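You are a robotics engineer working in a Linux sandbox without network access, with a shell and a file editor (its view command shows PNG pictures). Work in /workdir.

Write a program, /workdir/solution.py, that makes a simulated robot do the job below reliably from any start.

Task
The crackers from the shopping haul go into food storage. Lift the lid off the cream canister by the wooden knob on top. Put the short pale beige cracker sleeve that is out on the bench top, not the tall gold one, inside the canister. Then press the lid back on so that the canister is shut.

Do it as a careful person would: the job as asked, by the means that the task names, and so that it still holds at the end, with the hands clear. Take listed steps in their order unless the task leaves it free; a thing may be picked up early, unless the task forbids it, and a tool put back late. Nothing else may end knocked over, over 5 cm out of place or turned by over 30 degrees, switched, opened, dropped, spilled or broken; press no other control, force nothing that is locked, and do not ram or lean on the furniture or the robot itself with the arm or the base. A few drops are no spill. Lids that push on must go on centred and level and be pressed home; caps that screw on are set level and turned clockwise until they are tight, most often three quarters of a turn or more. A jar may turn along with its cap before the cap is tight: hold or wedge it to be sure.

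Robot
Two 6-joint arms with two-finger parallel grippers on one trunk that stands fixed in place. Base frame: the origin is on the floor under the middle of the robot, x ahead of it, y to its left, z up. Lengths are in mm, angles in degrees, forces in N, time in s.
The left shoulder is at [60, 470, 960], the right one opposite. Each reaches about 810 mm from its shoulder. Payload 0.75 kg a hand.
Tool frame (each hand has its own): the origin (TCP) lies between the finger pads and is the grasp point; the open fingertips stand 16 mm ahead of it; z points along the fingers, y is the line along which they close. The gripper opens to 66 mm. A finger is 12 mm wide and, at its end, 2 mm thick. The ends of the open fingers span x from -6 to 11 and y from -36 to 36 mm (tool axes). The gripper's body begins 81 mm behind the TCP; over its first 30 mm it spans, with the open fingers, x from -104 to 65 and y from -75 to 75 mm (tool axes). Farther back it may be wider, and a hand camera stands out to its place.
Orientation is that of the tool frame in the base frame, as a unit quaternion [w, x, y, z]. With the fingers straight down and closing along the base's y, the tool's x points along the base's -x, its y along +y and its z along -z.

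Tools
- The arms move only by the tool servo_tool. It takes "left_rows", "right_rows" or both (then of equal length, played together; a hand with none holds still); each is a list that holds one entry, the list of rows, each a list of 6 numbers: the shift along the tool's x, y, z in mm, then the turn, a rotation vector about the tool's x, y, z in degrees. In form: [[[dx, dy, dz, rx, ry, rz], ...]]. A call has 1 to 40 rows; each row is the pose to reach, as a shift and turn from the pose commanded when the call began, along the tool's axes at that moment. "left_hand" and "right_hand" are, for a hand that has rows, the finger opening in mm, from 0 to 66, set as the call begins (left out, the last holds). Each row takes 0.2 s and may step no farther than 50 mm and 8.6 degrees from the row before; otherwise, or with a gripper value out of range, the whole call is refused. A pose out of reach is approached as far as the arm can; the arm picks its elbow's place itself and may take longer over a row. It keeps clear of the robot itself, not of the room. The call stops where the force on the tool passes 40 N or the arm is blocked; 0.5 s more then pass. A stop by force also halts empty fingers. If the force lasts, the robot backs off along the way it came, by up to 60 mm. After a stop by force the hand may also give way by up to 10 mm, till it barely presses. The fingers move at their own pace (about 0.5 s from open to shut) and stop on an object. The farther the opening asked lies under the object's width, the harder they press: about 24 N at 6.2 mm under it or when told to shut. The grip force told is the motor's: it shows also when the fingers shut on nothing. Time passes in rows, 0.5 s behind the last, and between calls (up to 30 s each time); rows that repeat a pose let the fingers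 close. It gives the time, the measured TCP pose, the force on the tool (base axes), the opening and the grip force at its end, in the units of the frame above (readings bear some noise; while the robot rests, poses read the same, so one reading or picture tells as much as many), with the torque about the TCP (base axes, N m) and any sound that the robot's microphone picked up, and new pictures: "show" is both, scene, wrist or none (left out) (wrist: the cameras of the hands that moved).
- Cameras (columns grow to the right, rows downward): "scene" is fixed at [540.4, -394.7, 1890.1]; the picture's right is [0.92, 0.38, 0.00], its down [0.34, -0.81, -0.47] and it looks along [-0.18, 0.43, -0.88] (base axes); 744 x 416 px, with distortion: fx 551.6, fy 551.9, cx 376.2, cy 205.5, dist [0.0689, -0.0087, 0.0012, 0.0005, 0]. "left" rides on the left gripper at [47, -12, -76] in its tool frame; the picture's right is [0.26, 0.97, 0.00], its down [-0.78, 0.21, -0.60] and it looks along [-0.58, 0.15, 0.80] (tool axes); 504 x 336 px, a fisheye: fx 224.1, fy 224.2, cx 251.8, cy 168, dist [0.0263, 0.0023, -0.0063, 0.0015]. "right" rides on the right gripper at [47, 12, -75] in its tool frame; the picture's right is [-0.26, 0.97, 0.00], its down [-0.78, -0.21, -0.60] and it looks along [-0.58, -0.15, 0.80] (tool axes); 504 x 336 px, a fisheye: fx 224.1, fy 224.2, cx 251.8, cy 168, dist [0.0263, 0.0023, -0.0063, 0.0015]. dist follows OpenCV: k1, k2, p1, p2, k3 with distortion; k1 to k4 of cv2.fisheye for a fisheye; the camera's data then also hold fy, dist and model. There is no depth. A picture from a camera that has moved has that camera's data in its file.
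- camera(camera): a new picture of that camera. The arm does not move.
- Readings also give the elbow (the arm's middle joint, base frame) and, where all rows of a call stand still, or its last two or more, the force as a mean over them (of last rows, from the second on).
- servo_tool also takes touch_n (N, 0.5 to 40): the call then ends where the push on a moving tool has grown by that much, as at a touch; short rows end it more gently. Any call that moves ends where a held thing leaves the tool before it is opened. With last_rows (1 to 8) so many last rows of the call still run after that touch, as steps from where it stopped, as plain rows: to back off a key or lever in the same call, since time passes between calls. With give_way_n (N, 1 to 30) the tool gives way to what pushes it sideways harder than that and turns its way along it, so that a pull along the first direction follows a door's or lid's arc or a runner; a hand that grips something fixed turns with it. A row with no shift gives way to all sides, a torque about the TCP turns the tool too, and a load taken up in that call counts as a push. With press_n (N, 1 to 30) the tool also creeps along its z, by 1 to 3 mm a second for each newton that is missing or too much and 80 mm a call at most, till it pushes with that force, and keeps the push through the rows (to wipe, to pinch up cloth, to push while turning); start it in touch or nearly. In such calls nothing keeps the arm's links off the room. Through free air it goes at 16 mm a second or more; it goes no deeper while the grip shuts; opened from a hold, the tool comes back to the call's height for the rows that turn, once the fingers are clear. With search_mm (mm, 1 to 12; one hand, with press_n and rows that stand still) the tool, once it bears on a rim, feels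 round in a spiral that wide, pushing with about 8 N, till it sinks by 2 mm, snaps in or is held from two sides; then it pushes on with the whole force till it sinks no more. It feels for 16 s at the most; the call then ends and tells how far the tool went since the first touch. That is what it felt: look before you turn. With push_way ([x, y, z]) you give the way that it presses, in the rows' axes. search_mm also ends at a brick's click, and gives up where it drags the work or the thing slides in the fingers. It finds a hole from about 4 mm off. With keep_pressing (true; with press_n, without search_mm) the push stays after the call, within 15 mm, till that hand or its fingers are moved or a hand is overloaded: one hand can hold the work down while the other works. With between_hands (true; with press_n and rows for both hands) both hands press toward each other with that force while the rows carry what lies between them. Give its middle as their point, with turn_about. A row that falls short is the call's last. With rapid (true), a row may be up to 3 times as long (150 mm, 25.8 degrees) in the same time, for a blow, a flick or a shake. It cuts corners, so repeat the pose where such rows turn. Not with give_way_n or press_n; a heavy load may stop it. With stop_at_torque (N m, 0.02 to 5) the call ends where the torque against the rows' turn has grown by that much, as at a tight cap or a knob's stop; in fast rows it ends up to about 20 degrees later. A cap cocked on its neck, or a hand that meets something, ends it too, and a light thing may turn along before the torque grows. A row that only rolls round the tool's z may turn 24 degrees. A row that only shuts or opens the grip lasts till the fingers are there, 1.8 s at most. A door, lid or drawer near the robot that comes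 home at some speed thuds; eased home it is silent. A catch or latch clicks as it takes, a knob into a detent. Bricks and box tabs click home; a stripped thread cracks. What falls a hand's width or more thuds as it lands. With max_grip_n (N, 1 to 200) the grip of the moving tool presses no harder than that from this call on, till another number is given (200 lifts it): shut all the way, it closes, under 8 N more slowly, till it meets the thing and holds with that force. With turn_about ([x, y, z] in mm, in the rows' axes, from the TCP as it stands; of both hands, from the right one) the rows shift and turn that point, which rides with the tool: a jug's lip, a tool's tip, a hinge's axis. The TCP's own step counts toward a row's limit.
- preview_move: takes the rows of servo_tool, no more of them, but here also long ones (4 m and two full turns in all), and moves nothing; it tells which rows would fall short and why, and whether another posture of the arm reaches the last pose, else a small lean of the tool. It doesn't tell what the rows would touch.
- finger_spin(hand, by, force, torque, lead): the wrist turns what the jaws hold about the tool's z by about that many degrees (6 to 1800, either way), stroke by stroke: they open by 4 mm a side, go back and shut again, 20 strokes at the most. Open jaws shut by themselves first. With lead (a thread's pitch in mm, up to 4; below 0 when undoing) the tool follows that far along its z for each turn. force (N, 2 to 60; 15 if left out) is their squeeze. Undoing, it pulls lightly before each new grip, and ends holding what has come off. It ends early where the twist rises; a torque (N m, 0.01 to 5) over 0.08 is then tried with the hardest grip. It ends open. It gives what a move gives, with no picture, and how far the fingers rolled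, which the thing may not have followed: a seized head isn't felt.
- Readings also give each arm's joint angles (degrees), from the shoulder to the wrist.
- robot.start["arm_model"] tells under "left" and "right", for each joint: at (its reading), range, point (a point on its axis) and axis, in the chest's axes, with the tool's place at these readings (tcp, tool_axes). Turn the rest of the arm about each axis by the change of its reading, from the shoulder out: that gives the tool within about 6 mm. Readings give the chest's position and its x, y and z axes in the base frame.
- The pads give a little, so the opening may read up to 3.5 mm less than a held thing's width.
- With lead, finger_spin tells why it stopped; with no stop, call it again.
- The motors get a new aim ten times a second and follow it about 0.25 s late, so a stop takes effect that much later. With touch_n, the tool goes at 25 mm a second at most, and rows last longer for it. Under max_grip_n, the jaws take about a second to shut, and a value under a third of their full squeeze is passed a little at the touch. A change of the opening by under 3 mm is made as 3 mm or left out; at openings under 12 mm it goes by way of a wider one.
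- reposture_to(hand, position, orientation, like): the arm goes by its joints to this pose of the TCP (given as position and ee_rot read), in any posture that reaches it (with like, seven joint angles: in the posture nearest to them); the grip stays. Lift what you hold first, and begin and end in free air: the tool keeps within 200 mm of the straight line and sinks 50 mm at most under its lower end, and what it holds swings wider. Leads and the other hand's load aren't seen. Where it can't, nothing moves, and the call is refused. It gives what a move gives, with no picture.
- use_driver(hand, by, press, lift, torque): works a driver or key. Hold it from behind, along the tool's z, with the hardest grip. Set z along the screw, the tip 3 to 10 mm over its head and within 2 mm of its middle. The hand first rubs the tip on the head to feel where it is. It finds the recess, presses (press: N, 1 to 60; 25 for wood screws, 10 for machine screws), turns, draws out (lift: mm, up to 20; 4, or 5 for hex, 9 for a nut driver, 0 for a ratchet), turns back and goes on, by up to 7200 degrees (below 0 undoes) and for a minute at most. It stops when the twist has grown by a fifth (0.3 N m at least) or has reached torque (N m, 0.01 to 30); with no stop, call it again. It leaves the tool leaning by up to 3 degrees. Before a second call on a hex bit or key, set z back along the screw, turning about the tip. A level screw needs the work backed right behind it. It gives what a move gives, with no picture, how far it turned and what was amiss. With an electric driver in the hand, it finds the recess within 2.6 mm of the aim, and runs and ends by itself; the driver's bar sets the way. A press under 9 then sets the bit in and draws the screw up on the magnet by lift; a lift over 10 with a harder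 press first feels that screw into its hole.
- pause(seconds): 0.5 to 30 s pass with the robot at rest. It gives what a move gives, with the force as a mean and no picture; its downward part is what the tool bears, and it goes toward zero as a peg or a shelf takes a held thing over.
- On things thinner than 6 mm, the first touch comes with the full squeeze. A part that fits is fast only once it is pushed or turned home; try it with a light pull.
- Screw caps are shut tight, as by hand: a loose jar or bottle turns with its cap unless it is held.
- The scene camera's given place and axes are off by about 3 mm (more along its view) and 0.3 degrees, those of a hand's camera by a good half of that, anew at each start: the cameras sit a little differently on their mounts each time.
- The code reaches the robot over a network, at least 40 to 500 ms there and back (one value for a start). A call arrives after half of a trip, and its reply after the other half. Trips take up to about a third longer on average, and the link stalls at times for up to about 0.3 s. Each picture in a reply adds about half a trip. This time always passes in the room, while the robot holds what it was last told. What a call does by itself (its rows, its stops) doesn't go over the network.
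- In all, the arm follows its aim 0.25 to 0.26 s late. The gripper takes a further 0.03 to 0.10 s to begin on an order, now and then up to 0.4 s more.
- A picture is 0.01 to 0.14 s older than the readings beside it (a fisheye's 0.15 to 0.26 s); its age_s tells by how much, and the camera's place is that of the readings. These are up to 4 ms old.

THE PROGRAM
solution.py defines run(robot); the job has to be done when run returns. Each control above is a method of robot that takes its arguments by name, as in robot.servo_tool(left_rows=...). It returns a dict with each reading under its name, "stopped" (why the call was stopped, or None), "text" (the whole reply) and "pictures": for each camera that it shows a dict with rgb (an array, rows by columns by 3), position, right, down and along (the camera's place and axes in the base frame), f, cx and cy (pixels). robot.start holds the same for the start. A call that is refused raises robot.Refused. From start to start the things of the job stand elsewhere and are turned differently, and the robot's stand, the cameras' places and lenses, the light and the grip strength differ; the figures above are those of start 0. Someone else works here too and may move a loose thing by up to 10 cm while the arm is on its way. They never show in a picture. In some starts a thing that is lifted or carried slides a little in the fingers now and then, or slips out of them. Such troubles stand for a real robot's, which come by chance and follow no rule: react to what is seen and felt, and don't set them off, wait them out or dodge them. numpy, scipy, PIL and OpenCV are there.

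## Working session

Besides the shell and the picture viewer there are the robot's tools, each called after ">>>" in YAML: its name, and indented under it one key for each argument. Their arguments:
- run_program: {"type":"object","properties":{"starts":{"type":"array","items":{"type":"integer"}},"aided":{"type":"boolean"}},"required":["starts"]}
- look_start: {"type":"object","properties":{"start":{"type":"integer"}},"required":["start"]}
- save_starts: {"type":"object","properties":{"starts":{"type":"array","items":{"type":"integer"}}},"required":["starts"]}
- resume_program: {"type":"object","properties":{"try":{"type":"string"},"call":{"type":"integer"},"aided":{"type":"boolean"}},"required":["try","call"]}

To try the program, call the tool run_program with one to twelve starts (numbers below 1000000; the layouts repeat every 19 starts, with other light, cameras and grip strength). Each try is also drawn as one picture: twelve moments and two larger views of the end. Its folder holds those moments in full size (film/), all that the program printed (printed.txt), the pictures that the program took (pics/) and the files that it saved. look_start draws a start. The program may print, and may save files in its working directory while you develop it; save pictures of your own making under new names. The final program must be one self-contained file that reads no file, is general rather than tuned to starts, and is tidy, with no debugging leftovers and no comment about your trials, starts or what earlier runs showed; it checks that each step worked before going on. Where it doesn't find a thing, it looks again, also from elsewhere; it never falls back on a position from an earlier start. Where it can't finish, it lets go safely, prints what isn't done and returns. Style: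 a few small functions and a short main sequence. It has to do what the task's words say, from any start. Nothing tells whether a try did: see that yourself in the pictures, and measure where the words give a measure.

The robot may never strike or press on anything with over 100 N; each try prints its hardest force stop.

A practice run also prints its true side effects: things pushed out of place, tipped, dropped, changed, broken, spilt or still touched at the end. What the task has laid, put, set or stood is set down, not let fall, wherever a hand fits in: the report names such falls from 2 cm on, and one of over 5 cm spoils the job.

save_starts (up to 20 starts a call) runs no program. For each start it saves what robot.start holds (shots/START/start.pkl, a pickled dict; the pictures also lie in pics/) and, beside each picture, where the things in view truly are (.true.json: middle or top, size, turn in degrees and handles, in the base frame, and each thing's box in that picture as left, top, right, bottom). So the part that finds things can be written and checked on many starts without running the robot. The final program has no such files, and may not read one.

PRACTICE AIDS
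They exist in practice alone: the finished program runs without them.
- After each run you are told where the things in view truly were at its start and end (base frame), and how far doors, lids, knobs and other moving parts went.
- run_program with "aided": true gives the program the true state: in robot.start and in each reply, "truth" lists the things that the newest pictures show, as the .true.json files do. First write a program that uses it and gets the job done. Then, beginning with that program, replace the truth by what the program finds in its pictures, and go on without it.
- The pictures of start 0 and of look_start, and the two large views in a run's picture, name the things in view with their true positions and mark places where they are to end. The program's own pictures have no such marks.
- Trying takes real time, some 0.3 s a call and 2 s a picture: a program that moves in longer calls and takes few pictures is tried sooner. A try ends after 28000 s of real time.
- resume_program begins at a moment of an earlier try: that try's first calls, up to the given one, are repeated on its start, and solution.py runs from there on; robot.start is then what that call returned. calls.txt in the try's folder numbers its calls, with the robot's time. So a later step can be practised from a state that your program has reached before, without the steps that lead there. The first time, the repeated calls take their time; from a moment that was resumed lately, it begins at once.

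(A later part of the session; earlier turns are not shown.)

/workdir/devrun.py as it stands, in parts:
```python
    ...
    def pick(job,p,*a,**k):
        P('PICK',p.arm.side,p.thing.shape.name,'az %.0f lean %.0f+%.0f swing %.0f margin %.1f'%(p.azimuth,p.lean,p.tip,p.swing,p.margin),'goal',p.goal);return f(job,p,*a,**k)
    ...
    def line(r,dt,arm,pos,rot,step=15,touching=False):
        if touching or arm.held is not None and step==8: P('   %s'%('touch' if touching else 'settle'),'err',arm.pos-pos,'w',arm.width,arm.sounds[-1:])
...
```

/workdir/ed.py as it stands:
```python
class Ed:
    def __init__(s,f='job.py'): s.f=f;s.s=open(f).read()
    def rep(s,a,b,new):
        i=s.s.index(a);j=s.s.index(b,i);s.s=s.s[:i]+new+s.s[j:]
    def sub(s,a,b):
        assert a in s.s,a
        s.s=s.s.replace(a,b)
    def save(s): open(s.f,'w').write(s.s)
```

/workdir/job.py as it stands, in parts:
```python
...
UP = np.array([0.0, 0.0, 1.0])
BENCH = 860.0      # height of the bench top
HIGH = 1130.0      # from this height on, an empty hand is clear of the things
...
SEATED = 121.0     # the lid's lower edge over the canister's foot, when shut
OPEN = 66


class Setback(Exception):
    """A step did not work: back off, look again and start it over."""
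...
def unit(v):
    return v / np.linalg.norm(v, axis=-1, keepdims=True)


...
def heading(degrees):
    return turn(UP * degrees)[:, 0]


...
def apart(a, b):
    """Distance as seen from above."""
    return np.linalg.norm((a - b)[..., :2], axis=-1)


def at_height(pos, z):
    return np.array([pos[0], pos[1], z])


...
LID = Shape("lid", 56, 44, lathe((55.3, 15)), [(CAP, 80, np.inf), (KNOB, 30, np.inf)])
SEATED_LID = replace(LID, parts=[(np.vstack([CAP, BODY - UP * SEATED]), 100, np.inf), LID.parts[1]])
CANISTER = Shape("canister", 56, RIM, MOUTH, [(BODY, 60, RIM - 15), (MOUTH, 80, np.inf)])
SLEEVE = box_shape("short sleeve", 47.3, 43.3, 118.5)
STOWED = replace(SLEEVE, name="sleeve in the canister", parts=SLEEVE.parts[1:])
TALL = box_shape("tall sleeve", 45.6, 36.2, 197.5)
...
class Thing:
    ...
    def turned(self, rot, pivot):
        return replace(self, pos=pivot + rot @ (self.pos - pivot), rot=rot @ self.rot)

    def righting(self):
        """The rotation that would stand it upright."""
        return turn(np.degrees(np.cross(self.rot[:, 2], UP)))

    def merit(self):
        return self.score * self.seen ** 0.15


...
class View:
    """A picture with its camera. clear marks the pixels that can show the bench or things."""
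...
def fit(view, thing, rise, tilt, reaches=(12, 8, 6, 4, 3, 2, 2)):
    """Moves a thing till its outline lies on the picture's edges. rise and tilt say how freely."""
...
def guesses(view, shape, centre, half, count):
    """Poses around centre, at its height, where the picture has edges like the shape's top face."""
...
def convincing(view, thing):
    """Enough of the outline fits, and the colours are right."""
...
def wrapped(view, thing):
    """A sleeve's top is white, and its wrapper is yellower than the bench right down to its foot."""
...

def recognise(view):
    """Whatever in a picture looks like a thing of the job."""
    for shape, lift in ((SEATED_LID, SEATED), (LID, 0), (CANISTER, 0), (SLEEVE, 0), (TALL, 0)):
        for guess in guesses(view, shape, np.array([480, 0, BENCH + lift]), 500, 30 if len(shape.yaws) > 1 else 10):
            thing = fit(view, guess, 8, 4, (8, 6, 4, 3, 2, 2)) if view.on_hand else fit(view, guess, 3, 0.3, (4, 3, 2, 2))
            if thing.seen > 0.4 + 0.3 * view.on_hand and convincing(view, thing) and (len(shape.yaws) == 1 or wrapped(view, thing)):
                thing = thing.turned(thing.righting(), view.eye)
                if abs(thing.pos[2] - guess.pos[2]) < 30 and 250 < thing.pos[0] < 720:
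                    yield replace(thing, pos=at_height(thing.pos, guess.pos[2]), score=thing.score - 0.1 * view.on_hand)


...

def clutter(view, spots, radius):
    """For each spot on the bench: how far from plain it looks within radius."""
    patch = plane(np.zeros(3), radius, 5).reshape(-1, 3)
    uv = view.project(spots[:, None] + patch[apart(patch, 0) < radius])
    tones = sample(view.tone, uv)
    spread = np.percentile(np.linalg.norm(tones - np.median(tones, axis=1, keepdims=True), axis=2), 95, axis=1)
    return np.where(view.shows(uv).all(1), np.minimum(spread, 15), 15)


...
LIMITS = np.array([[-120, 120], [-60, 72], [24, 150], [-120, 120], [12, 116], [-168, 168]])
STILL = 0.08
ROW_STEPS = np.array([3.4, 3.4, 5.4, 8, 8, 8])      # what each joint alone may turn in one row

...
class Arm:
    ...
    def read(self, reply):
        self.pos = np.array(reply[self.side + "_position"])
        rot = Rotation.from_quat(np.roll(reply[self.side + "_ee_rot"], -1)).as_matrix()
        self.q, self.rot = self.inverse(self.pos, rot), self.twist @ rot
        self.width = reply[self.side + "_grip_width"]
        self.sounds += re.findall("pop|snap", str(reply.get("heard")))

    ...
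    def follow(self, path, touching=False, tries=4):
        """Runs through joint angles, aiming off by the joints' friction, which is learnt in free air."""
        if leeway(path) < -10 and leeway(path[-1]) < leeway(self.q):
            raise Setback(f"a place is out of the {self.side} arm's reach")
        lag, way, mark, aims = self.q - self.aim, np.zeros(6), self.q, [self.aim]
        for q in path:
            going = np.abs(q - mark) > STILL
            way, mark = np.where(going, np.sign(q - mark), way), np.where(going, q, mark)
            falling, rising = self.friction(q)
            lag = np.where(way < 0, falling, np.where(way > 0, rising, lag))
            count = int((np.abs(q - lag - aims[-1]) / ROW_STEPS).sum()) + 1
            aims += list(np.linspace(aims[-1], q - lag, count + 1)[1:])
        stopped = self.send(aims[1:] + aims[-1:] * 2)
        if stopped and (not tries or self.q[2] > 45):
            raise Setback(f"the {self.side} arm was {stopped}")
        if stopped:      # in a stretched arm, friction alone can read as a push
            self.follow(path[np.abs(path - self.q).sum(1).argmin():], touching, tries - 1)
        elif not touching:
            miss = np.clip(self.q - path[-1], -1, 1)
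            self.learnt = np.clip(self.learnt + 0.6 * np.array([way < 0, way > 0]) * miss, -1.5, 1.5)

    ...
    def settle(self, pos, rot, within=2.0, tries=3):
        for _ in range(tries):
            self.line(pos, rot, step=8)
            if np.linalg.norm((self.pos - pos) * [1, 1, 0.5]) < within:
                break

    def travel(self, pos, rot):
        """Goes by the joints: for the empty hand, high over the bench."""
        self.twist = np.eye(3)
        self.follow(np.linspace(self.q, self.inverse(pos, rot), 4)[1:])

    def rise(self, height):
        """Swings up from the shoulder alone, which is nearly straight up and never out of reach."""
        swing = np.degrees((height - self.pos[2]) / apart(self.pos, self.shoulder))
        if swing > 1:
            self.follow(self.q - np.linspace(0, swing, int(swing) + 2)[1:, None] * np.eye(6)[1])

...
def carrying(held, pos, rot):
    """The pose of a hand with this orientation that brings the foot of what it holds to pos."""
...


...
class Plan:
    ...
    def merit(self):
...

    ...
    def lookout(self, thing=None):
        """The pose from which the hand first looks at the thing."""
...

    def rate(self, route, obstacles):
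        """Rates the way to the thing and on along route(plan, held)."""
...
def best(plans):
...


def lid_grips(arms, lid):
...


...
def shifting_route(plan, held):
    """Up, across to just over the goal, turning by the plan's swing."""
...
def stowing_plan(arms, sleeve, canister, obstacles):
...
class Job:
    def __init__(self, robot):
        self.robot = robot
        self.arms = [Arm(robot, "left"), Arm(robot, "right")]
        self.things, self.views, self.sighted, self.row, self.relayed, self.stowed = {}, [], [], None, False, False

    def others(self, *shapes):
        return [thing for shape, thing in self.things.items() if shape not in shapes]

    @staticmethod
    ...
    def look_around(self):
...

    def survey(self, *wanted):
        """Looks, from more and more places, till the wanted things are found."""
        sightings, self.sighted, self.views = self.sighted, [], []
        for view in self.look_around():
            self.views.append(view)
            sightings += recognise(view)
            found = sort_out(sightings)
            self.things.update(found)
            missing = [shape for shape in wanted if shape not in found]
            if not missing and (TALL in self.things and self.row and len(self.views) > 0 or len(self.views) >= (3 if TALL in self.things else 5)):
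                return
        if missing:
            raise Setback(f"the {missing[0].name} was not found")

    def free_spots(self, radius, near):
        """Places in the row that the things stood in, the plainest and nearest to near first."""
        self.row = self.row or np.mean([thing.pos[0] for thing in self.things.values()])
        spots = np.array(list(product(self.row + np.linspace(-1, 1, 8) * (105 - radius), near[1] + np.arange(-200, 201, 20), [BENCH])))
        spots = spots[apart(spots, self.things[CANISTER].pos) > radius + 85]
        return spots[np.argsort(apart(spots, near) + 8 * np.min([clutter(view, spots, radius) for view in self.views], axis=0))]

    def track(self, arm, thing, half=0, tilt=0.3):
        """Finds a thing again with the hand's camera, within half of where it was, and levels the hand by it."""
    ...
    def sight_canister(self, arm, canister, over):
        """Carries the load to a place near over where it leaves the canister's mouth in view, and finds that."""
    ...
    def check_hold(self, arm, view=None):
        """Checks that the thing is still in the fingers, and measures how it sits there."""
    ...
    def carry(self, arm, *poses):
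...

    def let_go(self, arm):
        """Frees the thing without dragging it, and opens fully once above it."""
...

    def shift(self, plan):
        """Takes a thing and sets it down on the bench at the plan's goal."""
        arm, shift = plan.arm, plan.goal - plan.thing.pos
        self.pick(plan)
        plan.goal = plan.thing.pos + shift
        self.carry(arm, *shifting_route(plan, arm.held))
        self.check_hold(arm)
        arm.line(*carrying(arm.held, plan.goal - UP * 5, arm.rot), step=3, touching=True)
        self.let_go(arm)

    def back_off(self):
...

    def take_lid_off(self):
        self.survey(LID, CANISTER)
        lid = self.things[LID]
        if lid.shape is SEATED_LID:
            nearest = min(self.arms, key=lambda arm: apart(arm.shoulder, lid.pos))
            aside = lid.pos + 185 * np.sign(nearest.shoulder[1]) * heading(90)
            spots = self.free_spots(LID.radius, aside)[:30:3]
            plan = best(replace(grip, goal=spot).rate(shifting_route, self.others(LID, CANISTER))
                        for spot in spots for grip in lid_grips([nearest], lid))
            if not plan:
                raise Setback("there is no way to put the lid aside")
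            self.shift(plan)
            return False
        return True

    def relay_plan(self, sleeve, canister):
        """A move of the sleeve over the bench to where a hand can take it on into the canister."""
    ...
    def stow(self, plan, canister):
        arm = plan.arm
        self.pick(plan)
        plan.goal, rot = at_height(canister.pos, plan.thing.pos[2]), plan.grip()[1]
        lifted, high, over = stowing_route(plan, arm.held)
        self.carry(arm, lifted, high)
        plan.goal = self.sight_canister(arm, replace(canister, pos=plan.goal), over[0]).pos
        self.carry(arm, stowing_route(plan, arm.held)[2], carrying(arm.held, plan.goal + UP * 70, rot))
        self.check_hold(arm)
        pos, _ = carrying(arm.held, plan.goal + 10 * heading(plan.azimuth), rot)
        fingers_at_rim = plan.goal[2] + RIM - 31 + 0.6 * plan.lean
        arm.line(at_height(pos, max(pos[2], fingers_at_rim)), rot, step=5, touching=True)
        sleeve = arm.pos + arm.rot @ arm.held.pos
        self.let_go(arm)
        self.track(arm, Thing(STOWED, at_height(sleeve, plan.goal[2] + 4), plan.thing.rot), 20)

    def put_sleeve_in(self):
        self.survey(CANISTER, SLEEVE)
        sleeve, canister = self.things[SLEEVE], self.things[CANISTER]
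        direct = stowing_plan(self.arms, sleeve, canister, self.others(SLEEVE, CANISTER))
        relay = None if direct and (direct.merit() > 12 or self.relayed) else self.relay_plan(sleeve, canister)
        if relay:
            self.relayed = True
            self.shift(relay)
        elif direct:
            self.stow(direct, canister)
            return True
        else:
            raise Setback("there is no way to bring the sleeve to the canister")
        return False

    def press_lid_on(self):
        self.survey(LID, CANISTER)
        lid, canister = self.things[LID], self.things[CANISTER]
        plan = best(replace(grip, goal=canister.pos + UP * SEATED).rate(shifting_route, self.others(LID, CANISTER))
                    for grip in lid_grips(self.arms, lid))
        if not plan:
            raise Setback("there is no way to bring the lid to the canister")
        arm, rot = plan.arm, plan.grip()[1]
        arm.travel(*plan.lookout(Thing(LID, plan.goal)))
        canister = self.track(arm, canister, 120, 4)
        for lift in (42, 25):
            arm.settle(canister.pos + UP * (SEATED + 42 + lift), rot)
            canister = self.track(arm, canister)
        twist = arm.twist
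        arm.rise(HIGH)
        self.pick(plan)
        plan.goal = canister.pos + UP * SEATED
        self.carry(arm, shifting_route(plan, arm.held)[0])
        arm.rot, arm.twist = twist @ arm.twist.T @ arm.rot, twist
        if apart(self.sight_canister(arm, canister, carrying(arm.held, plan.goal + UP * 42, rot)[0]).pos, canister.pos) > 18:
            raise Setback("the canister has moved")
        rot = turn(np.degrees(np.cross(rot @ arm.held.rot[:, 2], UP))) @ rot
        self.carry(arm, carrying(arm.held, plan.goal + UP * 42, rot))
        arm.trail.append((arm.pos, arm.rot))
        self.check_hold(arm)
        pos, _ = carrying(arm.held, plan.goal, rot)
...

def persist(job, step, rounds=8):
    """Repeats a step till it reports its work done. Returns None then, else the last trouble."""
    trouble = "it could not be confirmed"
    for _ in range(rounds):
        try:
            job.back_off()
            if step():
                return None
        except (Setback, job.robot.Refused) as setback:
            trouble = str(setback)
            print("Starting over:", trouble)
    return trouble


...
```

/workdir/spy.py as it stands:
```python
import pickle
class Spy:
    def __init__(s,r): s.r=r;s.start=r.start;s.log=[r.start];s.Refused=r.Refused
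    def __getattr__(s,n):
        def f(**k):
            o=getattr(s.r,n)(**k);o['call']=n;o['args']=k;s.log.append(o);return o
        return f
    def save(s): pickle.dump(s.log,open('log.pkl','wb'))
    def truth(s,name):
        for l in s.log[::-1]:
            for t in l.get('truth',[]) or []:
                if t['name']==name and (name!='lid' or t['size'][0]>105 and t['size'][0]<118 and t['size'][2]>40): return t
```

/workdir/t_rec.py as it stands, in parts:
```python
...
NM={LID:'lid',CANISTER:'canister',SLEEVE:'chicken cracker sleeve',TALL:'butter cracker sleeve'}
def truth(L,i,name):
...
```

```bash
cd /workdir; cat > solution.py <<'E'
import sys
sys.path.insert(0,'/workdir')
from devrun import run
E
python - <<'E'
from ed import Ed
e=Ed()
e.sub("going = np.abs(q - mark) > STILL","going = np.abs(q - mark) > 0.06")
e.sub("STILL = 0.08\n","")
e.sub('''STOWED = replace(SLEEVE, name="sleeve in the canister", parts=SLEEVE.parts[1:])''','''STOWED = replace(SLEEVE, parts=SLEEVE.parts[1:])''')
e.rep("def recognise(view):","def clutter(",'''def find(view, shape, centre, half):
    """Where a picture shows a thing of this shape, standing at the height of centre."""
    for guess in guesses(view, shape, centre, half, 30 if len(shape.yaws) > 1 else 10):
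        thing = fit(view, guess, 8, 4, (8, 6, 4, 3, 2, 2)) if view.on_hand else fit(view, guess, 3, 0.3, (4, 3, 2, 2))
        if thing.seen > 0.4 + 0.3 * view.on_hand and convincing(view, thing):
            yield thing


def recognise(view):
    """Whatever in a picture looks like a thing of the job."""
    for shape, lift in ((SEATED_LID, SEATED), (LID, 0), (CANISTER, 0), (SLEEVE, 0), (TALL, 0)):
        things = list(find(view, shape, np.array([480, 0, BENCH + lift]), 500))
        if shape is CANISTER:
            things = [canister for canister in things if canister.score > 0.78]
            things += [sleeve for canister in things for sleeve in find(view, STOWED, canister.pos + UP * 4, 24)]
        elif len(shape.yaws) > 1:
            things = [sleeve for sleeve in things if wrapped(view, sleeve)]
        for thing in things:
            thing = thing.turned(thing.righting(), view.eye)
            if abs(thing.pos[2] - BENCH - lift) < 30 and 250 < thing.pos[0] < 720:
                yield replace(thing, pos=at_height(thing.pos, BENCH + lift), score=thing.score - 0.1 * view.on_hand)


def sort_out(sightings):
    """The best sighting of each thing; where two explain the same place, the rounder or better one."""
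    things = {}
    for thing in sorted(sightings, key=lambda thing: thing.merit() + 0.2 * (thing.shape in (LID, CANISTER)), reverse=True):
        met = [other.shape for other in things.values()
               if apart(thing.pos, other.pos) < 0.8 * (thing.shape.radius + other.shape.radius) + 15]
        if met == ([CANISTER] if thing.shape is STOWED else []):
            things.setdefault(thing.shape, thing)
    if LID in things and things[LID].shape is SEATED_LID:
        things[CANISTER] = Thing(CANISTER, things[LID].pos - UP * SEATED)
    return things


''')
e.rep("    def survey(self","    def free_spots",'''    def survey(self, *wanted):
        """Looks, from more and more places, till the wanted things and the tall sleeve are found."""
        sightings, self.sighted, self.views = self.sighted, [], []
        for view in self.look_around():
            self.views.append(view)
            sightings += recognise(view)
            found = sort_out(sightings)
            if len(self.views) >= 3 and found.keys() >= {TALL, *wanted}:
                break
        self.things.update(found)
        for shape in wanted:
            if shape not in found:
                raise Setback(f"the {shape.name} was not found")
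        return [found[shape] for shape in wanted]

''')
e.sub("self.things, self.views, self.sighted, self.row, self.relayed, self.stowed = {}, [], [], None, False, False","self.things, self.views, self.sighted, self.row = {}, [], [], None\n        self.relayed = self.shut = False")
e.sub('''        self.survey(LID, CANISTER)
        lid = self.things[LID]
        if lid.shape is SEATED_LID:
            nearest = min(self.arms, key=lambda arm: apart(arm.shoulder, lid.pos))
            aside = lid.pos + 185 * np.sign(nearest.shoulder[1]) * heading(90)
            spots = self.free_spots(LID.radius, aside)[:30:3]
            plan = best(replace(grip, goal=spot).rate(shifting_route, self.others(LID, CANISTER))
                        for spot in spots for grip in lid_grips([nearest], lid))
            if not plan:
                raise Setback("there is no way to put the lid aside")
            self.shift(plan)
            return False
        return True
''','''        lid, _ = self.survey(LID, CANISTER)
        if lid.shape is not SEATED_LID:
            return True
        self.put_aside(lid)
''')
e.sub('''    def take_lid_off(self):''','''    def put_aside(self, lid):
        nearest = min(self.arms, key=lambda arm: apart(arm.shoulder, lid.pos))
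        aside = lid.pos + 185 * np.sign(nearest.shoulder[1]) * heading(90)
        plan = best(replace(grip, goal=spot).rate(shifting_route, self.bystanders())
                    for spot in self.free_spots(LID.radius, aside)[:30:3] for grip in lid_grips([nearest], lid))
        if not plan:
            raise Setback("there is no way to put the lid aside")
        self.shift(plan)

    def take_lid_off(self):''')
e.sub('''        return [thing for shape, thing in self.things.items() if shape not in shapes]
''','''        return [thing for shape, thing in self.things.items() if shape not in shapes and thing.shape is not STOWED]
''')
e.sub("self.bystanders()","self.others(LID, CANISTER)")
e.sub('''        sleeve = arm.pos + arm.rot @ arm.held.pos
        self.let_go(arm)
        self.track(arm, Thing(STOWED, at_height(sleeve, plan.goal[2] + 4), plan.thing.rot), 20)
''','''        self.let_go(arm)
''')
e.rep("    def put_sleeve_in","def persist",'''    def put_sleeve_in(self):
        canister, sleeve = self.survey(CANISTER, SLEEVE)
        if sleeve.shape is STOWED:
            return True
        direct = stowing_plan(self.arms, sleeve, canister, self.others(SLEEVE, CANISTER))
        relay = None if direct and (direct.merit() > 12 or self.relayed) else self.relay_plan(sleeve, canister)
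        if relay:
            self.relayed = True
            self.shift(relay)
        elif direct:
            self.stow(direct, canister)
        else:
            raise Setback("there is no way to bring the sleeve to the canister")

    def seat(self, arm, goal):
        """Lowers the level lid over the rim and presses it. Where it catches it tips up: the next try is farther that way."""
        for _ in range(5):
            rot = self.check_hold(arm).righting() @ arm.rot
            pos, _ = carrying(arm.held, goal, rot)
            arm.line(pos + UP * 28, rot, step=4)
            arm.settle(pos + UP * 20, rot, within=0.8, tries=5)
            arm.sounds.clear()
            arm.line(pos + UP * 2, rot, step=2, touching=True)
            lid = self.check_hold(arm)
            for push in (5, 10, 14):
                if lid.pos[2] < goal[2] + 9 and "snap" not in arm.sounds:
                    arm.line(pos - UP * push, rot, step=2, touching=True)
            if "snap" in arm.sounds:
                return
            goal = goal - 1.3 * unit(at_height(lid.rot[:, 2], 0) + 1e-9)
            arm.line(pos + UP * 36, rot, step=3, touching=True)
        raise Setback("the lid did not snap home")

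    def fit_lid(self, lid, canister):
        """Measures the canister from where the hand will hold the lid, fetches that and seats it."""
        plan = best(replace(grip, goal=canister.pos + UP * SEATED).rate(shifting_route, self.others(LID, CANISTER))
                    for grip in lid_grips(self.arms, lid))
        if not plan:
            raise Setback("there is no way to bring the lid to the canister")
        arm, rot = plan.arm, plan.grip()[1]
        arm.travel(*plan.lookout(Thing(LID, plan.goal)))
        canister = self.track(arm, canister, 120, 4)
        for lift in (42, 25):
            arm.settle(*plan.grip(Thing(LID, canister.pos + UP * SEATED), lift))
            canister = self.track(arm, canister)
        twist = arm.twist
        arm.rise(HIGH)
        self.pick(plan)
        plan.goal = canister.pos + UP * SEATED + SAG * heading(plan.azimuth)
        self.carry(arm, shifting_route(plan, arm.held)[0])
        arm.rot, arm.twist = twist @ arm.twist.T @ arm.rot, twist
        over = carrying(arm.held, plan.goal + UP * 42, rot)
        if apart(self.sight_canister(arm, canister, over[0]).pos, canister.pos) > 18:
            raise Setback("the canister has moved")
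        self.carry(arm, over)
        arm.trail.append(over)
        self.seat(arm, plan.goal)
        self.let_go(arm)
        self.shut = arm.sounds[-1] == "snap"

    def press_lid_on(self):
        lid, canister = self.survey(LID, CANISTER)
        if lid.shape is not SEATED_LID:
            self.fit_lid(lid, canister)
        elif not self.shut:
            self.put_aside(lid)
        else:
            return True


''')
e.sub("OPEN = 66\n","SAG = 0.7          # how far the lid's weight draws the hand back\nOPEN = 66\n")
e.save()
E
cat t_rec.py
```

```text
import pickle,sys,time,glob
from job import *
np.set_printoptions(precision=1,suppress=True,linewidth=200)
NM={LID:'lid',CANISTER:'canister',SLEEVE:'chicken cracker sleeve',TALL:'butter cracker sleeve'}
def truth(L,i,name):
    for l in L[i::-1]:
        for t in l.get('truth',[]) or []:
            if t['name']==name and (name!='lid' or 105<t['size'][0]<118 and t['size'][2]>40): return np.array(t['centre'])
def rep(tag,v,T):
    t0=time.time();f=sorted(recognise(v),key=Thing.merit,reverse=True);o=[];seen=set();bad=[]
    for t in f:
        d=apart(t.pos,T[t.shape]) if T[t.shape] is not None else 999
        if d<(40 if v.on_hand else 20):
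            if t.shape not in seen: o.append('%s %.2f/%.2f d%.0f'%(t.shape.name[:3],t.score,t.seen,d));seen.add(t.shape)
        else: bad.append('%s %d,%d,%d %.2f/%.2f'%(t.shape.name[:3],*t.pos,t.score,t.seen))
    print(tag,'; '.join(sorted(o)),' ## FALSE '+'; '.join(bad[:4]) if bad else '')
if sys.argv[1]=='shots':
    import dv
    for i in range(19):
        s,T=dv.shot(i);rep(i,View(s['pictures']['scene']),{LID:T[dv.LID],CANISTER:T[dv.LID],SLEEVE:T[dv.SLEEVE],TALL:T[dv.TALL]})
else:
  L=pickle.load(open(sys.argv[1]+'/log.pkl','rb'))
  idx=list(map(int,sys.argv[2:])) or [i+k for i,l in enumerate(L) if i and 'scene' in (l.get('pictures') or {}) for k in range(3) if i+k<len(L)]
  for i in idx:
    for c,p in (L[i].get('pictures') or {}).items():
        v=View(p)
        if v.on_hand: v.clear=1-cv2.dilate((v.lab[...,0]<36).astype(np.float32),np.ones((7,7)))
        rep('%d %s'%(i,c),v,{k:truth(L,i,n) for k,n in NM.items()})
```

```bash
cd /workdir; cat > t_s.py <<'E'
# replay surveys of a run through sort_out
import pickle,sys,time
from job import *
from t_rec0 import truth,NM
for run in sys.argv[1:]:
  L=pickle.load(open(run+'/log.pkl','rb'))
  for i,l in enumerate(L):
    p=(l.get('pictures') or {}).get('scene')
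    if not p or not i: continue
    t0=time.time();f=sort_out(list(recognise(View(p))));o=[]
    for sh,n in NM.items():
        T=truth(L,i,n);t=f.get(sh)
        o.append('%s%s %s'%(sh.name[:3],'*' if t and t.shape in (LID,SLEEVE) and (t.shape is STOWED or t.shape is SEATED_LID) else '','--' if not t else '%.2f d%.0f'%(t.score,apart(t.pos,T))))
    print(run[-8:],i,'; '.join(o),'| in' if apart(truth(L,i,NM[SLEEVE]),truth(L,i,'canister'))<40 else '')
E
head -9 t_rec.py | sed -n 1,8p > t_rec0.py; python t_s.py runs/014_start21 runs/014_start0 runs/014_start14 runs/014_start4 | head -50
```

```text
_start21 5 lid* 0.98 d6; can 0.00 d6; sho 0.99 d7; tal 1.00 d7 
_start21 32 lid 0.92 d6; can 0.98 d5; sho 0.99 d7; tal 0.99 d8 
_start21 33 lid 0.94 d6; can 0.98 d5; sho 0.99 d7; tal 0.99 d8 
_start21 55 lid 0.93 d6; can 0.98 d4; sho 1.00 d6; tal 1.00 d9 
_start21 84 lid 0.94 d6; can 0.97 d5; sho* 1.00 d7; tal 1.00 d8 | in
_start21 131 lid 0.91 d7; can 0.99 d5; sho* 1.00 d7; tal 0.99 d8 | in
_start21 182 lid 0.87 d6; can 0.92 d5; sho* 1.00 d7; tal 1.00 d8 | in
_start21 203 lid 0.85 d6; can 0.93 d5; sho* 1.00 d7; tal 0.99 d7 | in
_start21 224 lid 0.89 d6; can 0.91 d4; sho* 1.00 d7; tal 1.00 d7 | in
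_start21 230 lid 0.86 d6; can 0.91 d5; sho* 1.00 d7; tal 1.00 d6 | in
_start21 233 lid 0.87 d6; can 0.92 d5; sho* 1.00 d7; tal 1.00 d9 | in
_start21 246 lid 0.85 d6; can 0.91 d5; sho* 1.00 d7; tal 1.00 d8 | in
4_start0 6 lid* 0.88 d7; can 0.00 d7; sho 0.90 d10; tal 0.85 d14 
4_start0 31 lid 0.98 d6; can 0.98 d9; sho 0.93 d10; tal 0.85 d14 
4_start0 32 lid 0.98 d6; can 0.96 d9; sho 0.89 d10; tal 0.85 d15 
4_start0 59 lid 0.98 d6; can 0.98 d8; sho 0.82 d9; tal 0.82 d14 
4_start0 91 lid 0.99 d6; can 0.96 d6; sho* 0.94 d6; tal 0.87 d14 | in
4_start0 97 lid 0.98 d6; can 0.97 d6; sho* 0.93 d6; tal 0.82 d14 | in
4_start0 103 lid 0.98 d6; can 0.96 d6; sho* 0.94 d6; tal 0.85 d14 | in
_start14 6 lid* 0.83 d9; can 0.00 d9; sho 0.85 d8; tal 0.88 d5 
_start14 33 lid 0.71 d7; can 0.97 d8; sho 0.86 d8; tal 0.89 d5 
_start14 34 lid 0.74 d8; can 0.99 d8; sho 0.88 d7; tal 0.88 d5 
_start14 57 lid 0.75 d7; can 0.92 d8; sho 0.96 d7; tal 0.89 d5 
_start14 89 lid 0.71 d7; can 0.96 d5; sho* 1.00 d4; tal 0.91 d5 | in
4_start4 7 lid* 0.85 d9; can 0.00 d9; sho 0.99 d8; tal -- 
4_start4 42 lid 0.84 d14; can 0.96 d8; sho 0.99 d8; tal -- 
4_start4 43 lid 0.80 d14; can 0.93 d9; sho 0.99 d7; tal -- 
4_start4 68 lid 0.89 d14; can 0.96 d9; sho 0.98 d8; tal -- 
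4_start4 93 lid 0.83 d14; can 0.98 d9; sho* 1.00 d12; tal -- | in
4_start4 119 lid 0.84 d14; can 0.98 d9; sho* 1.00 d12; tal -- | in
4_start4 146 lid 0.85 d14; can 0.99 d9; sho* 1.00 d12; tal -- | in
```

>>> run_program:
  starts: [21,34,4,40,41,42,43,44]
  aided: true

```text
start 21: the program ran to its end; ended at 436 s after 160 calls; force stops 0; side effects: none; picture: runs/019_start21/film.png
truly, at the start (base frame, mm): canister middle [501.0, -45.0, 927.0], turned -90.0 degrees; chicken cracker sleeve middle [481.0, 155.0, 920.0], turned -90.0 degrees; butter cracker sleeve middle [491.0, 325.0, 959.0], turned -90.0 degrees; lid middle [501.0, -45.0, 1003.0], turned -90.0 degrees
truly, at the end (base frame, mm): canister middle [500.0, -43.0, 927.0], turned -90.0 degrees; butter cracker sleeve middle [491.0, 325.0, 959.0], turned -90.0 degrees; lid middle [500.0, -43.0, 1003.0], turned -93.0 degrees
truly, parts that move: bench scale tare button slides from 0 (shut) to 2 (open) mm: -0 at the start, -0 to -0 on the way, -0 at the end; clip turns from 0 (shut) to 100 (open) degrees: 0 at the start, 0 to 0 on the way, 0 at the end; ink pad lid turns from 0 (shut) to 180 (open) degrees: -0 at the start, -0 to -0 on the way, -0 at the end; print key slides from 0 (shut) to 3 (open) mm: -0 at the start, -0 to -0 on the way, -0 at the end; right bench cupboard door turns from 0 (shut) to 108 (open) degrees: 0 at the start, 0 to 0 on the way, 0 at the end; cash key slides from 0 (shut) to 3 (open) mm: -0 at the start, -0 to -0 on the way, -0 at the end; total key slides from 0 (shut) to 3 (open) mm: -0 at the start, -0 to -0 on the way, -0 at the end; no sale key slides from 0 (shut) to 3 (open) mm: -0 at the start, -0 to -0 on the way, -0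 at the end

start 34: the program ran to its end; ended at 432 s after 165 calls; force stops 0; side effects: none; picture: runs/019_start34/film.png
truly, at the start (base frame, mm): canister middle [551.0, -95.0, 927.0], turned -90.0 degrees; chicken cracker sleeve middle [531.0, 105.0, 920.0], turned -90.0 degrees; lid middle [551.0, -95.0, 1003.0], turned -90.0 degrees; butter cracker sleeve middle [541.0, 275.0, 959.0], turned -90.0 degrees
truly, at the end (base frame, mm): canister middle [552.0, -97.0, 927.0], turned -90.0 degrees; butter cracker sleeve middle [541.0, 275.0, 959.0], turned -90.0 degrees; lid middle [552.0, -97.0, 1003.0], turned -88.0 degrees
truly, parts that move: bench scale tare button slides from 0 (shut) to 2 (open) mm: -0 at the start, -0 to -0 on the way, -0 at the end; clip turns from 0 (shut) to 100 (open) degrees: 0 at the start, 0 to 0 on the way, 0 at the end; ink pad lid turns from 0 (shut) to 180 (open) degrees: -0 at the start, -0 to -0 on the way, -0 at the end; print key slides from 0 (shut) to 3 (open) mm: -0 at the start, -0 to -0 on the way, -0 at the end; right bench cupboard door turns from 0 (shut) to 108 (open) degrees: 0 at the start, 0 to 0 on the way, 0 at the end; cash key slides from 0 (shut) to 3 (open) mm: -0 at the start, -0 to -0 on the way, -0 at the end; total key slides from 0 (shut) to 3 (open) mm: -0 at the start, -0 to -0 on the way, -0 at the end; no sale key slides from 0 (shut) to 3 (open) mm: -0 at the start, -0 to -0 on the way, -0 at the end

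start 4: the program ran to its end; ended at 423 s after 165 calls; force stops 0; side effects: none; picture: runs/019_start4/film.png
truly, at the start (base frame, mm): canister middle [401.0, -95.0, 927.0], turned -90.0 degrees; chicken cracker sleeve middle [381.0, 105.0, 920.0], turned -90.0 degrees; lid middle [401.0, -95.0, 1003.0], turned -90.0 degrees; butter cracker sleeve middle [391.0, 275.0, 959.0], turned -90.0 degrees; ink pad lid middle [583.0, 125.0, 876.0], turned to -0.0 degrees (shut 0.0, open 180.0); ink pad middle [584.0, 125.0, 865.0], turned -90.0 degrees; bench scale tare button middle [564.0, -255.0, 879.0], slid to -0.0 (shut 0.0, open 2.0)
truly, at the end (base frame, mm): canister middle [402.0, -91.0, 927.0], turned -92.0 degrees; butter cracker sleeve middle [391.0, 275.0, 959.0], turned -90.0 degrees; lid middle [402.0, -91.0, 1003.0], turned -87.0 degrees; clip middle [612.0, -315.0, 928.0], turned to 0.0 degrees (shut 0.0, open 100.0); large food tub lid middle [620.0, -460.0, 936.0], turned -87.0 degrees; bench scale tare button middle [564.0, -255.0, 879.0], slid to -0.0 (shut 0.0, open 2.0)
truly, parts that move: ink pad lid turns from 0 (shut) to 180 (open) degrees: -0 at the start, -0 to -0 on the way, -0 at the end; bench scale tare button slides from 0 (shut) to 2 (open) mm: -0 at the start, -0 to -0 on the way, -0 at the end; clip turns from 0 (shut) to 100 (open) degrees: 0 at the start, 0 to 0 on the way, 0 at the end; print key slides from 0 (shut) to 3 (open) mm: -0 at the start, -0 to -0 on the way, -0 at the end; right bench cupboard door turns from 0 (shut) to 108 (open) degrees: 0 at the start, 0 to 0 on the way, 0 at the end; cash key slides from 0 (shut) to 3 (open) mm: -0 at the start, -0 to -0 on the way, -0 at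 the end; total key slides from 0 (shut) to 3 (open) mm: -0 at the start, -0 to -0 on the way, -0 at the end; no sale key slides from 0 (shut) to 3 (open) mm: -0 at the start, -0 to -0 on the way, -0 at the end

start 40: the program ran to its end; ended at 396 s after 159 calls; force stops 0; side effects: none; picture: runs/019_start40/film.png
truly, at the start (base frame, mm): canister middle [501.0, -45.0, 927.0], turned -90.0 degrees; chicken cracker sleeve middle [481.0, 155.0, 920.0], turned -90.0 degrees; lid middle [501.0, -45.0, 1003.0], turned -90.0 degrees; butter cracker sleeve middle [491.0, 325.0, 959.0], turned -90.0 degrees
truly, at the end (base frame, mm): canister middle [503.0, -44.0, 927.0], turned -90.0 degrees; butter cracker sleeve middle [491.0, 325.0, 959.0], turned -90.0 degrees; lid middle [503.0, -44.0, 1003.0], turned -90.0 degrees
truly, parts that move: clip turns from 0 (shut) to 100 (open) degrees: 0 at the start, 0 to 0 on the way, 0 at the end; bench scale tare button slides from 0 (shut) to 2 (open) mm: -0 at the start, -0 to -0 on the way, -0 at the end; ink pad lid turns from 0 (shut) to 180 (open) degrees: -0 at the start, -0 to -0 on the way, -0 at the end; print key slides from 0 (shut) to 3 (open) mm: -0 at the start, -0 to -0 on the way, -0 at the end; right bench cupboard door turns from 0 (shut) to 108 (open) degrees: 0 at the start, 0 to 0 on the way, 0 at the end; cash key slides from 0 (shut) to 3 (open) mm: -0 at the start, -0 to -0 on the way, -0 at the end; total key slides from 0 (shut) to 3 (open) mm: -0 at the start, -0 to -0 on the way, -0 at the end; no sale key slides from 0 (shut) to 3 (open) mm: -0 at the start, -0 to -0 on the way, -0 at the end

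start 41: the program ran to its end; ended at 658 s after 248 calls; force stops 0; side effects: none; picture: runs/019_start41/film.png
truly, at the start (base frame, mm): canister middle [551.0, -95.0, 927.0], turned -90.0 degrees; chicken cracker sleeve middle [531.0, 105.0, 920.0], turned -90.0 degrees; lid middle [551.0, -95.0, 1003.0], turned -90.0 degrees; butter cracker sleeve middle [541.0, 275.0, 959.0], turned -90.0 degrees
truly, at the end (base frame, mm): canister middle [554.0, -97.0, 927.0], turned -89.0 degrees; butter cracker sleeve middle [541.0, 275.0, 959.0], turned -90.0 degrees; lid middle [554.0, -97.0, 1003.0], turned -77.0 degrees
truly, parts that move: bench scale tare button slides from 0 (shut) to 2 (open) mm: -0 at the start, -0 to -0 on the way, -0 at the end; clip turns from 0 (shut) to 100 (open) degrees: 0 at the start, 0 to 0 on the way, 0 at the end; ink pad lid turns from 0 (shut) to 180 (open) degrees: -0 at the start, -0 to -0 on the way, -0 at the end; right bench cupboard door turns from 0 (shut) to 108 (open) degrees: 0 at the start, 0 to 0 on the way, 0 at the end; cash key slides from 0 (shut) to 3 (open) mm: -0 at the start, -0 to -0 on the way, -0 at the end; total key slides from 0 (shut) to 3 (open) mm: -0 at the start, -0 to -0 on the way, -0 at the end; no sale key slides from 0 (shut) to 3 (open) mm: -0 at the start, -0 to -0 on the way, -0 at the end; clear key slides from 0 (shut) to 3 (open) mm: -0 at the start, -0 to -0 on the way, -0 at the end
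Starting over: the lid is not in the fingers
Starting over: the lid is not in the fingers
Starting over: the lid is not in the fingers

start 42: the program ran to its end; ended at 418 s after 158 calls; force stops 0; side effects: none; picture: runs/019_start42/film.png
truly, at the start (base frame, mm): canister middle [401.0, -95.0, 927.0], turned -90.0 degrees; chicken cracker sleeve middle [381.0, 105.0, 920.0], turned -90.0 degrees; lid middle [401.0, -95.0, 1003.0], turned -90.0 degrees; butter cracker sleeve middle [391.0, 275.0, 959.0], turned -90.0 degrees; flap middle [578.0, 706.0, 1072.0], turned to -0.0 degrees (shut 0.0, open 170.0); butter cracker box middle [578.0, 706.0, 966.0], turned 84.0 degrees; flap middle [668.0, 677.0, 1050.0], turned to -0.0 degrees (shut 0.0, open 170.0); cash drawer middle [417.0, 470.0, 749.0], slid to 0.0 (shut 0.0, open 270.0)
truly, at the end (base frame, mm): canister middle [404.0, -90.0, 927.0], turned -93.0 degrees; butter cracker sleeve middle [391.0, 275.0, 959.0], turned -90.0 degrees; lid middle [404.0, -90.0, 1003.0], turned -92.0 degrees; clip middle [612.0, -315.0, 928.0], turned to 0.0 degrees (shut 0.0, open 100.0); large food tub lid middle [620.0, -460.0, 936.0], turned -87.0 degrees; bench scale tare button middle [564.0, -255.0, 879.0], slid to -0.0 (shut 0.0, open 2.0)
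truly, parts that move: flap turns from 0 (shut) to 170 (open) degrees: -0 at the start, -0 to -0 on the way, -0 at the end; flap turns from 0 (shut) to 170 (open) degrees: -0 at the start, -0 to -0 on the way, -0 at the end; cash drawer slides from 0 (shut) to 270 (open) mm: 0 at the start, 0 to 0 on the way, 0 at the end; flap turns from 0 (shut) to 170 (open) degrees: -0 at the start, -0 to -0 on the way, -0 at the end; clip turns from 0 (shut) to 100 (open) degrees: 0 at the start, 0 to 0 on the way, 0 at the end; bench scale tare button slides from 0 (shut) to 2 (open) mm: -0 at the start, -0 to -0 on the way, -0 at the end; ink pad lid turns from 0 (shut) to 180 (open) degrees: -0 at the start, -0 to -0 on the way, -0 at the end; right bench cupboard door turns from 0 (shut) to 108 (open) degrees: 0 at the start, 0 to 0 on the way, 0 at the end

start 43: the program ran to its end; ended at 406 s after 162 calls; force stops 0; side effects: none; picture: runs/019_start43/film.png
truly, at the start (base frame, mm): canister middle [451.0, -95.0, 927.0], turned -90.0 degrees; chicken cracker sleeve middle [431.0, 105.0, 920.0], turned -90.0 degrees; lid middle [451.0, -95.0, 1003.0], turned -90.0 degrees; butter cracker sleeve middle [441.0, 275.0, 959.0], turned -90.0 degrees
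truly, at the end (base frame, mm): canister middle [452.0, -96.0, 927.0], turned -89.0 degrees; butter cracker sleeve middle [441.0, 275.0, 959.0], turned -90.0 degrees; lid middle [452.0, -96.0, 1003.0], turned -89.0 degrees
truly, parts that move: bench scale tare button slides from 0 (shut) to 2 (open) mm: -0 at the start, -0 to -0 on the way, -0 at the end; clip turns from 0 (shut) to 100 (open) degrees: 0 at the start, 0 to 0 on the way, 0 at the end; ink pad lid turns from 0 (shut) to 180 (open) degrees: -0 at the start, -0 to -0 on the way, -0 at the end; print key slides from 0 (shut) to 3 (open) mm: -0 at the start, -0 to -0 on the way, -0 at the end; right bench cupboard door turns from 0 (shut) to 108 (open) degrees: 0 at the start, 0 to 0 on the way, 0 at the end; cash key slides from 0 (shut) to 3 (open) mm: -0 at the start, -0 to -0 on the way, -0 at the end; total key slides from 0 (shut) to 3 (open) mm: -0 at the start, -0 to -0 on the way, -0 at the end; no sale key slides from 0 (shut) to 3 (open) mm: -0 at the start, -0 to -0 on the way, -0 at the end

start 44: the program ran to its end; ended at 486 s after 181 calls; force stops 0; side effects: none; picture: runs/019_start44/film.png
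truly, at the start (base frame, mm): canister middle [401.0, -145.0, 927.0], turned -90.0 degrees; chicken cracker sleeve middle [381.0, 55.0, 920.0], turned -90.0 degrees; lid middle [401.0, -145.0, 1003.0], turned -90.0 degrees; butter cracker sleeve middle [391.0, 225.0, 959.0], turned -90.0 degrees; flap middle [578.0, 657.0, 1072.0], turned to -0.0 degrees (shut 0.0, open 170.0); butter cracker box middle [578.0, 657.0, 966.0], turned 84.0 degrees; flap middle [668.0, 627.0, 1050.0], turned to -0.0 degrees (shut 0.0, open 170.0); bench scale tare button middle [564.0, -305.0, 879.0], slid to -0.0 (shut 0.0, open 2.0); cash drawer middle [417.0, 420.0, 749.0], slid to 0.0 (shut 0.0, open 270.0); clip middle [612.0, -365.0, 928.0], turned to 0.0 degrees (shut 0.0, open 100.0)
truly, at the end (base frame, mm): canister middle [398.0, -147.0, 927.0], turned -90.0 degrees; butter cracker sleeve middle [391.0, 225.0, 959.0], turned -90.0 degrees; lid middle [398.0, -147.0, 1003.0], turned -87.0 degrees; clip middle [612.0, -365.0, 928.0], turned to 0.0 degrees (shut 0.0, open 100.0); flap middle [578.0, 657.0, 1072.0], turned to -0.0 degrees (shut 0.0, open 170.0); bench scale tare button middle [564.0, -305.0, 879.0], slid to -0.0 (shut 0.0, open 2.0); large food tub lid middle [620.0, -510.0, 936.0], turned -87.0 degrees
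truly, parts that move: flap turns from 0 (shut) to 170 (open) degrees: -0 at the start, -0 to -0 on the way, -0 at the end; flap turns from 0 (shut) to 170 (open) degrees: -0 at the start, -0 to -0 on the way, -0 at the end; bench scale tare button slides from 0 (shut) to 2 (open) mm: -0 at the start, -0 to -0 on the way, -0 at the end; cash drawer slides from 0 (shut) to 270 (open) mm: 0 at the start, 0 to 0 on the way, 0 at the end; clip turns from 0 (shut) to 100 (open) degrees: 0 at the start, 0 to 0 on the way, 0 at the end; flap turns from 0 (shut) to 170 (open) degrees: -0 at the start, -0 to -0 on the way, -0 at the end; ink pad lid turns from 0 (shut) to 180 (open) degrees: -0 at the start, -0 to -0 on the way, -0 at the end; right bench cupboard door turns from 0 (shut) to 108 (open) degrees: 0 at the start, 0 to 0 on the way, 0 at the end
Starting over: the lid is not where it was
Starting over: the short sleeve is not where it was
```

```bash
cd /workdir; cat > summ.py <<'E'
import re,sys,glob,pickle,numpy as np
for d in sorted(glob.glob('runs/%s_*'%sys.argv[1])):
    T=open(d+'/dev.txt').read().splitlines();o=[]
    for l in T:
        m=re.search(r'PICK (\w)\w+ (\w+).*lean (\S+).*margin (\S+)',l)
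        if m: o.append('%s:%s %s m%.0f'%(m[1],m[2][:3],m[3],float(m[4])))
        if 'SETBACK' in l: o.append('!!'+l.split('SETBACK')[1].split('|')[0].strip()[:40]+'@'+l.split()[0])
        if 'STOP' in l: o.append('STOP@'+l.split()[0])
        m=re.search(r'touch err.*w (\S+).*lid (\S+) can (\S+) slv (\S+)',l)
        if m:
            lid,can,slv=[np.array(re.split('[,/]',m[k]),int) for k in (2,3,4)]
            if float(m[1])>30 and abs(slv-can)[:2].max()<45: o.append('drop %d'%(slv[2]-924))
            if float(m[1])<30 and abs(lid-can)[:2].max()<20: o.append('(%d,%d,%d/%d)'%(*(lid-can)[:2],lid[2]-1003,lid[3]))
    print(d[9:],'views',''.join(re.findall(r'survey (\d)',' '.join(T))),' '.join(o))
E
python summ.py 019; grep -B3 SETBACK runs/019_start41/dev.txt | cut -c1-180;  grep -B2 -A1 SETBACK runs/019_start44/dev.txt | cut -c1-220
```

```text
start21 views 3333333 r:lid 47+0 m22 l:sho 30+0 m22 r:sho 52+22 m21 drop 26 r:lid 40+0 m18 (-1,0,2/1) (0,0,0/0)
start34 views 3333333 r:lid 47+0 m22 l:sho 44+0 m22 r:sho 37+22 m7 drop 18 r:lid 47+0 m20 (0,1,4/0) (0,0,0/0)
start4 views 5333333 r:lid 32+0 m22 l:sho 30+0 m22 r:sho 30+22 m22 drop 7 r:lid 32+0 m22 (1,0,3/3) (0,0,0/1)
start40 views 3333333 r:lid 40+0 m19 l:sho 30+0 m22 r:sho 52+22 m22 drop 27 r:lid 40+0 m19 (0,0,3/1) (0,0,0/0)
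start41 views 3333333333 r:lid 47+0 m22 l:sho 44+0 m22 r:sho 44+12 m10 drop 25 r:lid 47+0 m20 !!the lid is not in the fingers@126 r:lid 47+0 m20 !!the lid is not in the fingers@157 r:lid 40+0 m17 !!the lid is not in the fingers@186 r:lid 40+0 m18 (1,0,1/1) (0,0,0/0)
start42 views 3333333 r:lid 32+0 m22 l:sho 30+0 m22 r:sho 30+22 m21 drop 7 r:lid 32+0 m22 (2,0,4/5) (0,0,0/1)
start43 views 3333333 r:lid 32+0 m22 l:sho 30+0 m22 r:sho 30+22 m20 drop 11 r:lid 32+0 m22 (3,-2,10/5) (3,-2,7/8) (2,-1,3/5) (1,0,0/1)
start44 views 433333333 r:lid 32+0 m22 !!the lid is not where it was@15 r:lid 32+0 m22 l:sho 30+0 m20 r:sho 30+22 m22 !!the short sleeve is not where it was@91 r:sho 30+22 m22 drop 19 r:lid 32+0 m22 (1,-1,4/2) (0,0,0/1)
121    see lid [ 548.  -278.1  852.6] r[-1.6 -1.6 -0. ] 0.98/0.84 tcp [ 554.  -278.3  930.2] q2 86  | lid 550,-276,882/0 can 553,-96,927/0 slv 564,-83,924/0
123    see lid [ 546.1 -275.8  853.2] r[-0.1 -0.1 -0. ] 1.00/0.86 tcp [ 543.8 -277.7  938. ] q2 89  | lid 550,-276,882/0 can 553,-96,927/0 slv 564,-83,924/0
125    see lid [ 544.9 -276.4  852.9] r[-0.3  0.4 -0. ] 1.00/0.75 tcp [ 545.2 -276.6  895.2] q2 91  | lid 550,-276,882/0 can 553,-96,927/0 slv 564,-83,924/0
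126 SETBACK the lid is not in the fingers  | lid 524,-321,882/0 can 553,-96,927/0 slv 564,-83,924/0
--
152    see lid [ 521.4 -323.5  852.5] r[-1.8 -1.3 -0. ] 0.99/0.85 tcp [ 526.7 -325.3  933.3] q2 97  | lid 524,-321,882/0 can 553,-96,927/0 slv 564,-83,924/0
154    see lid [ 520.4 -321.   852.9] r[ 0.  -0.2 -0. ] 1.00/0.85 tcp [ 517.3 -322.5  940.2] q2 99  | lid 524,-321,882/0 can 553,-96,927/0 slv 564,-83,924/0
156    see lid [ 519.3 -321.4  852.5] r[-0.5  0.1 -0. ] 0.99/0.75 tcp [ 518.9 -321.4  894.1] q2 102  | lid 524,-321,882/0 can 553,-96,927/0 slv 564,-83,924/0
157 SETBACK the lid is not in the fingers  | lid 509,-339,882/0 can 553,-96,927/0 slv 564,-83,924/0
--
181    see lid [ 507.8 -341.8  853.2] r[-1.6 -1.5 -0. ] 0.97/0.85 tcp [ 513.5 -343.   935.3] q2 96  | lid 509,-339,882/0 can 553,-96,927/0 slv 564,-83,924/0
183    see lid [ 506.1 -339.7  853.6] r[-0.  -0.2  0. ] 0.99/0.85 tcp [ 505.2 -340.4  940.3] q2 99  | lid 509,-339,882/0 can 553,-96,927/0 slv 564,-83,924/0
185    see lid [ 504.3 -339.9  853.7] r[-0.4  0.2  0. ] 0.99/0.77 tcp [ 504.6 -340.   896.2] q2 102  | lid 509,-339,882/0 can 553,-96,927/0 slv 564,-83,924/0
186 SETBACK the lid is not in the fingers  | lid 479,-382,882/0 can 553,-96,927/0 slv 564,-83,924/0
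 12 survey 4 views 5.6s lid [ 401 -141  981] 0.89; short [380  61 860] 0.98; tall  [393 222 860] 0.81; canis [ 401 -141  860] 0.00  | lid 401,-145,1003/0 can 401,-145,927/0 slv 381,55,920/0
 12 PICK right lid az 66 lean 32+0 swing 0 margin 22.0 goal [ 400.7 -326.2  860. ]  | lid 401,-145,1003/0 can 401,-145,927/0 slv 381,55,920/0
 15 SETBACK the lid is not where it was  | lid 401,-145,1003/0 can 401,-145,927/0 slv 381,55,920/0
 22 survey 3 views 4.1s lid [ 400 -142  981] 0.90; short [380  61 860] 0.93; tall  [387 225 860] 0.84; canis [ 400 -142  860] 0.00  | lid 401,-145,1003/0 can 401,-145,927/0 slv 381,55,920/0
--
 84 PICK right short sleeve az 15 lean 30+22 swing 0 margin 22.0 goal [ 396.2 -142.2  860. ]  | lid 404,-342,882/0 can 397,-146,927/0 slv 326,3,920/0
 87    see short sleeve [322.7  33.7 866.7] r[ 2.7 -2.5 16.8] 0.98/1.00 tcp [ 222.5  -15.3 1127. ] q2 67  | lid 404,-342,882/0 can 397,-146,927/0 slv 326,3,920/0
 91 SETBACK the short sleeve is not where it was  | lid 404,-342,882/0 can 397,-146,927/0 slv 326,3,920/0
 99 survey 3 views 4.2s lid [ 403 -340  860] 0.92; short [322   8 860] 0.95; tall  [388 225 860] 0.84; canis [ 396 -143  860] 0.95  | lid 404,-342,882/0 can 397,-146,927/0 slv 326,3,920/0
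```

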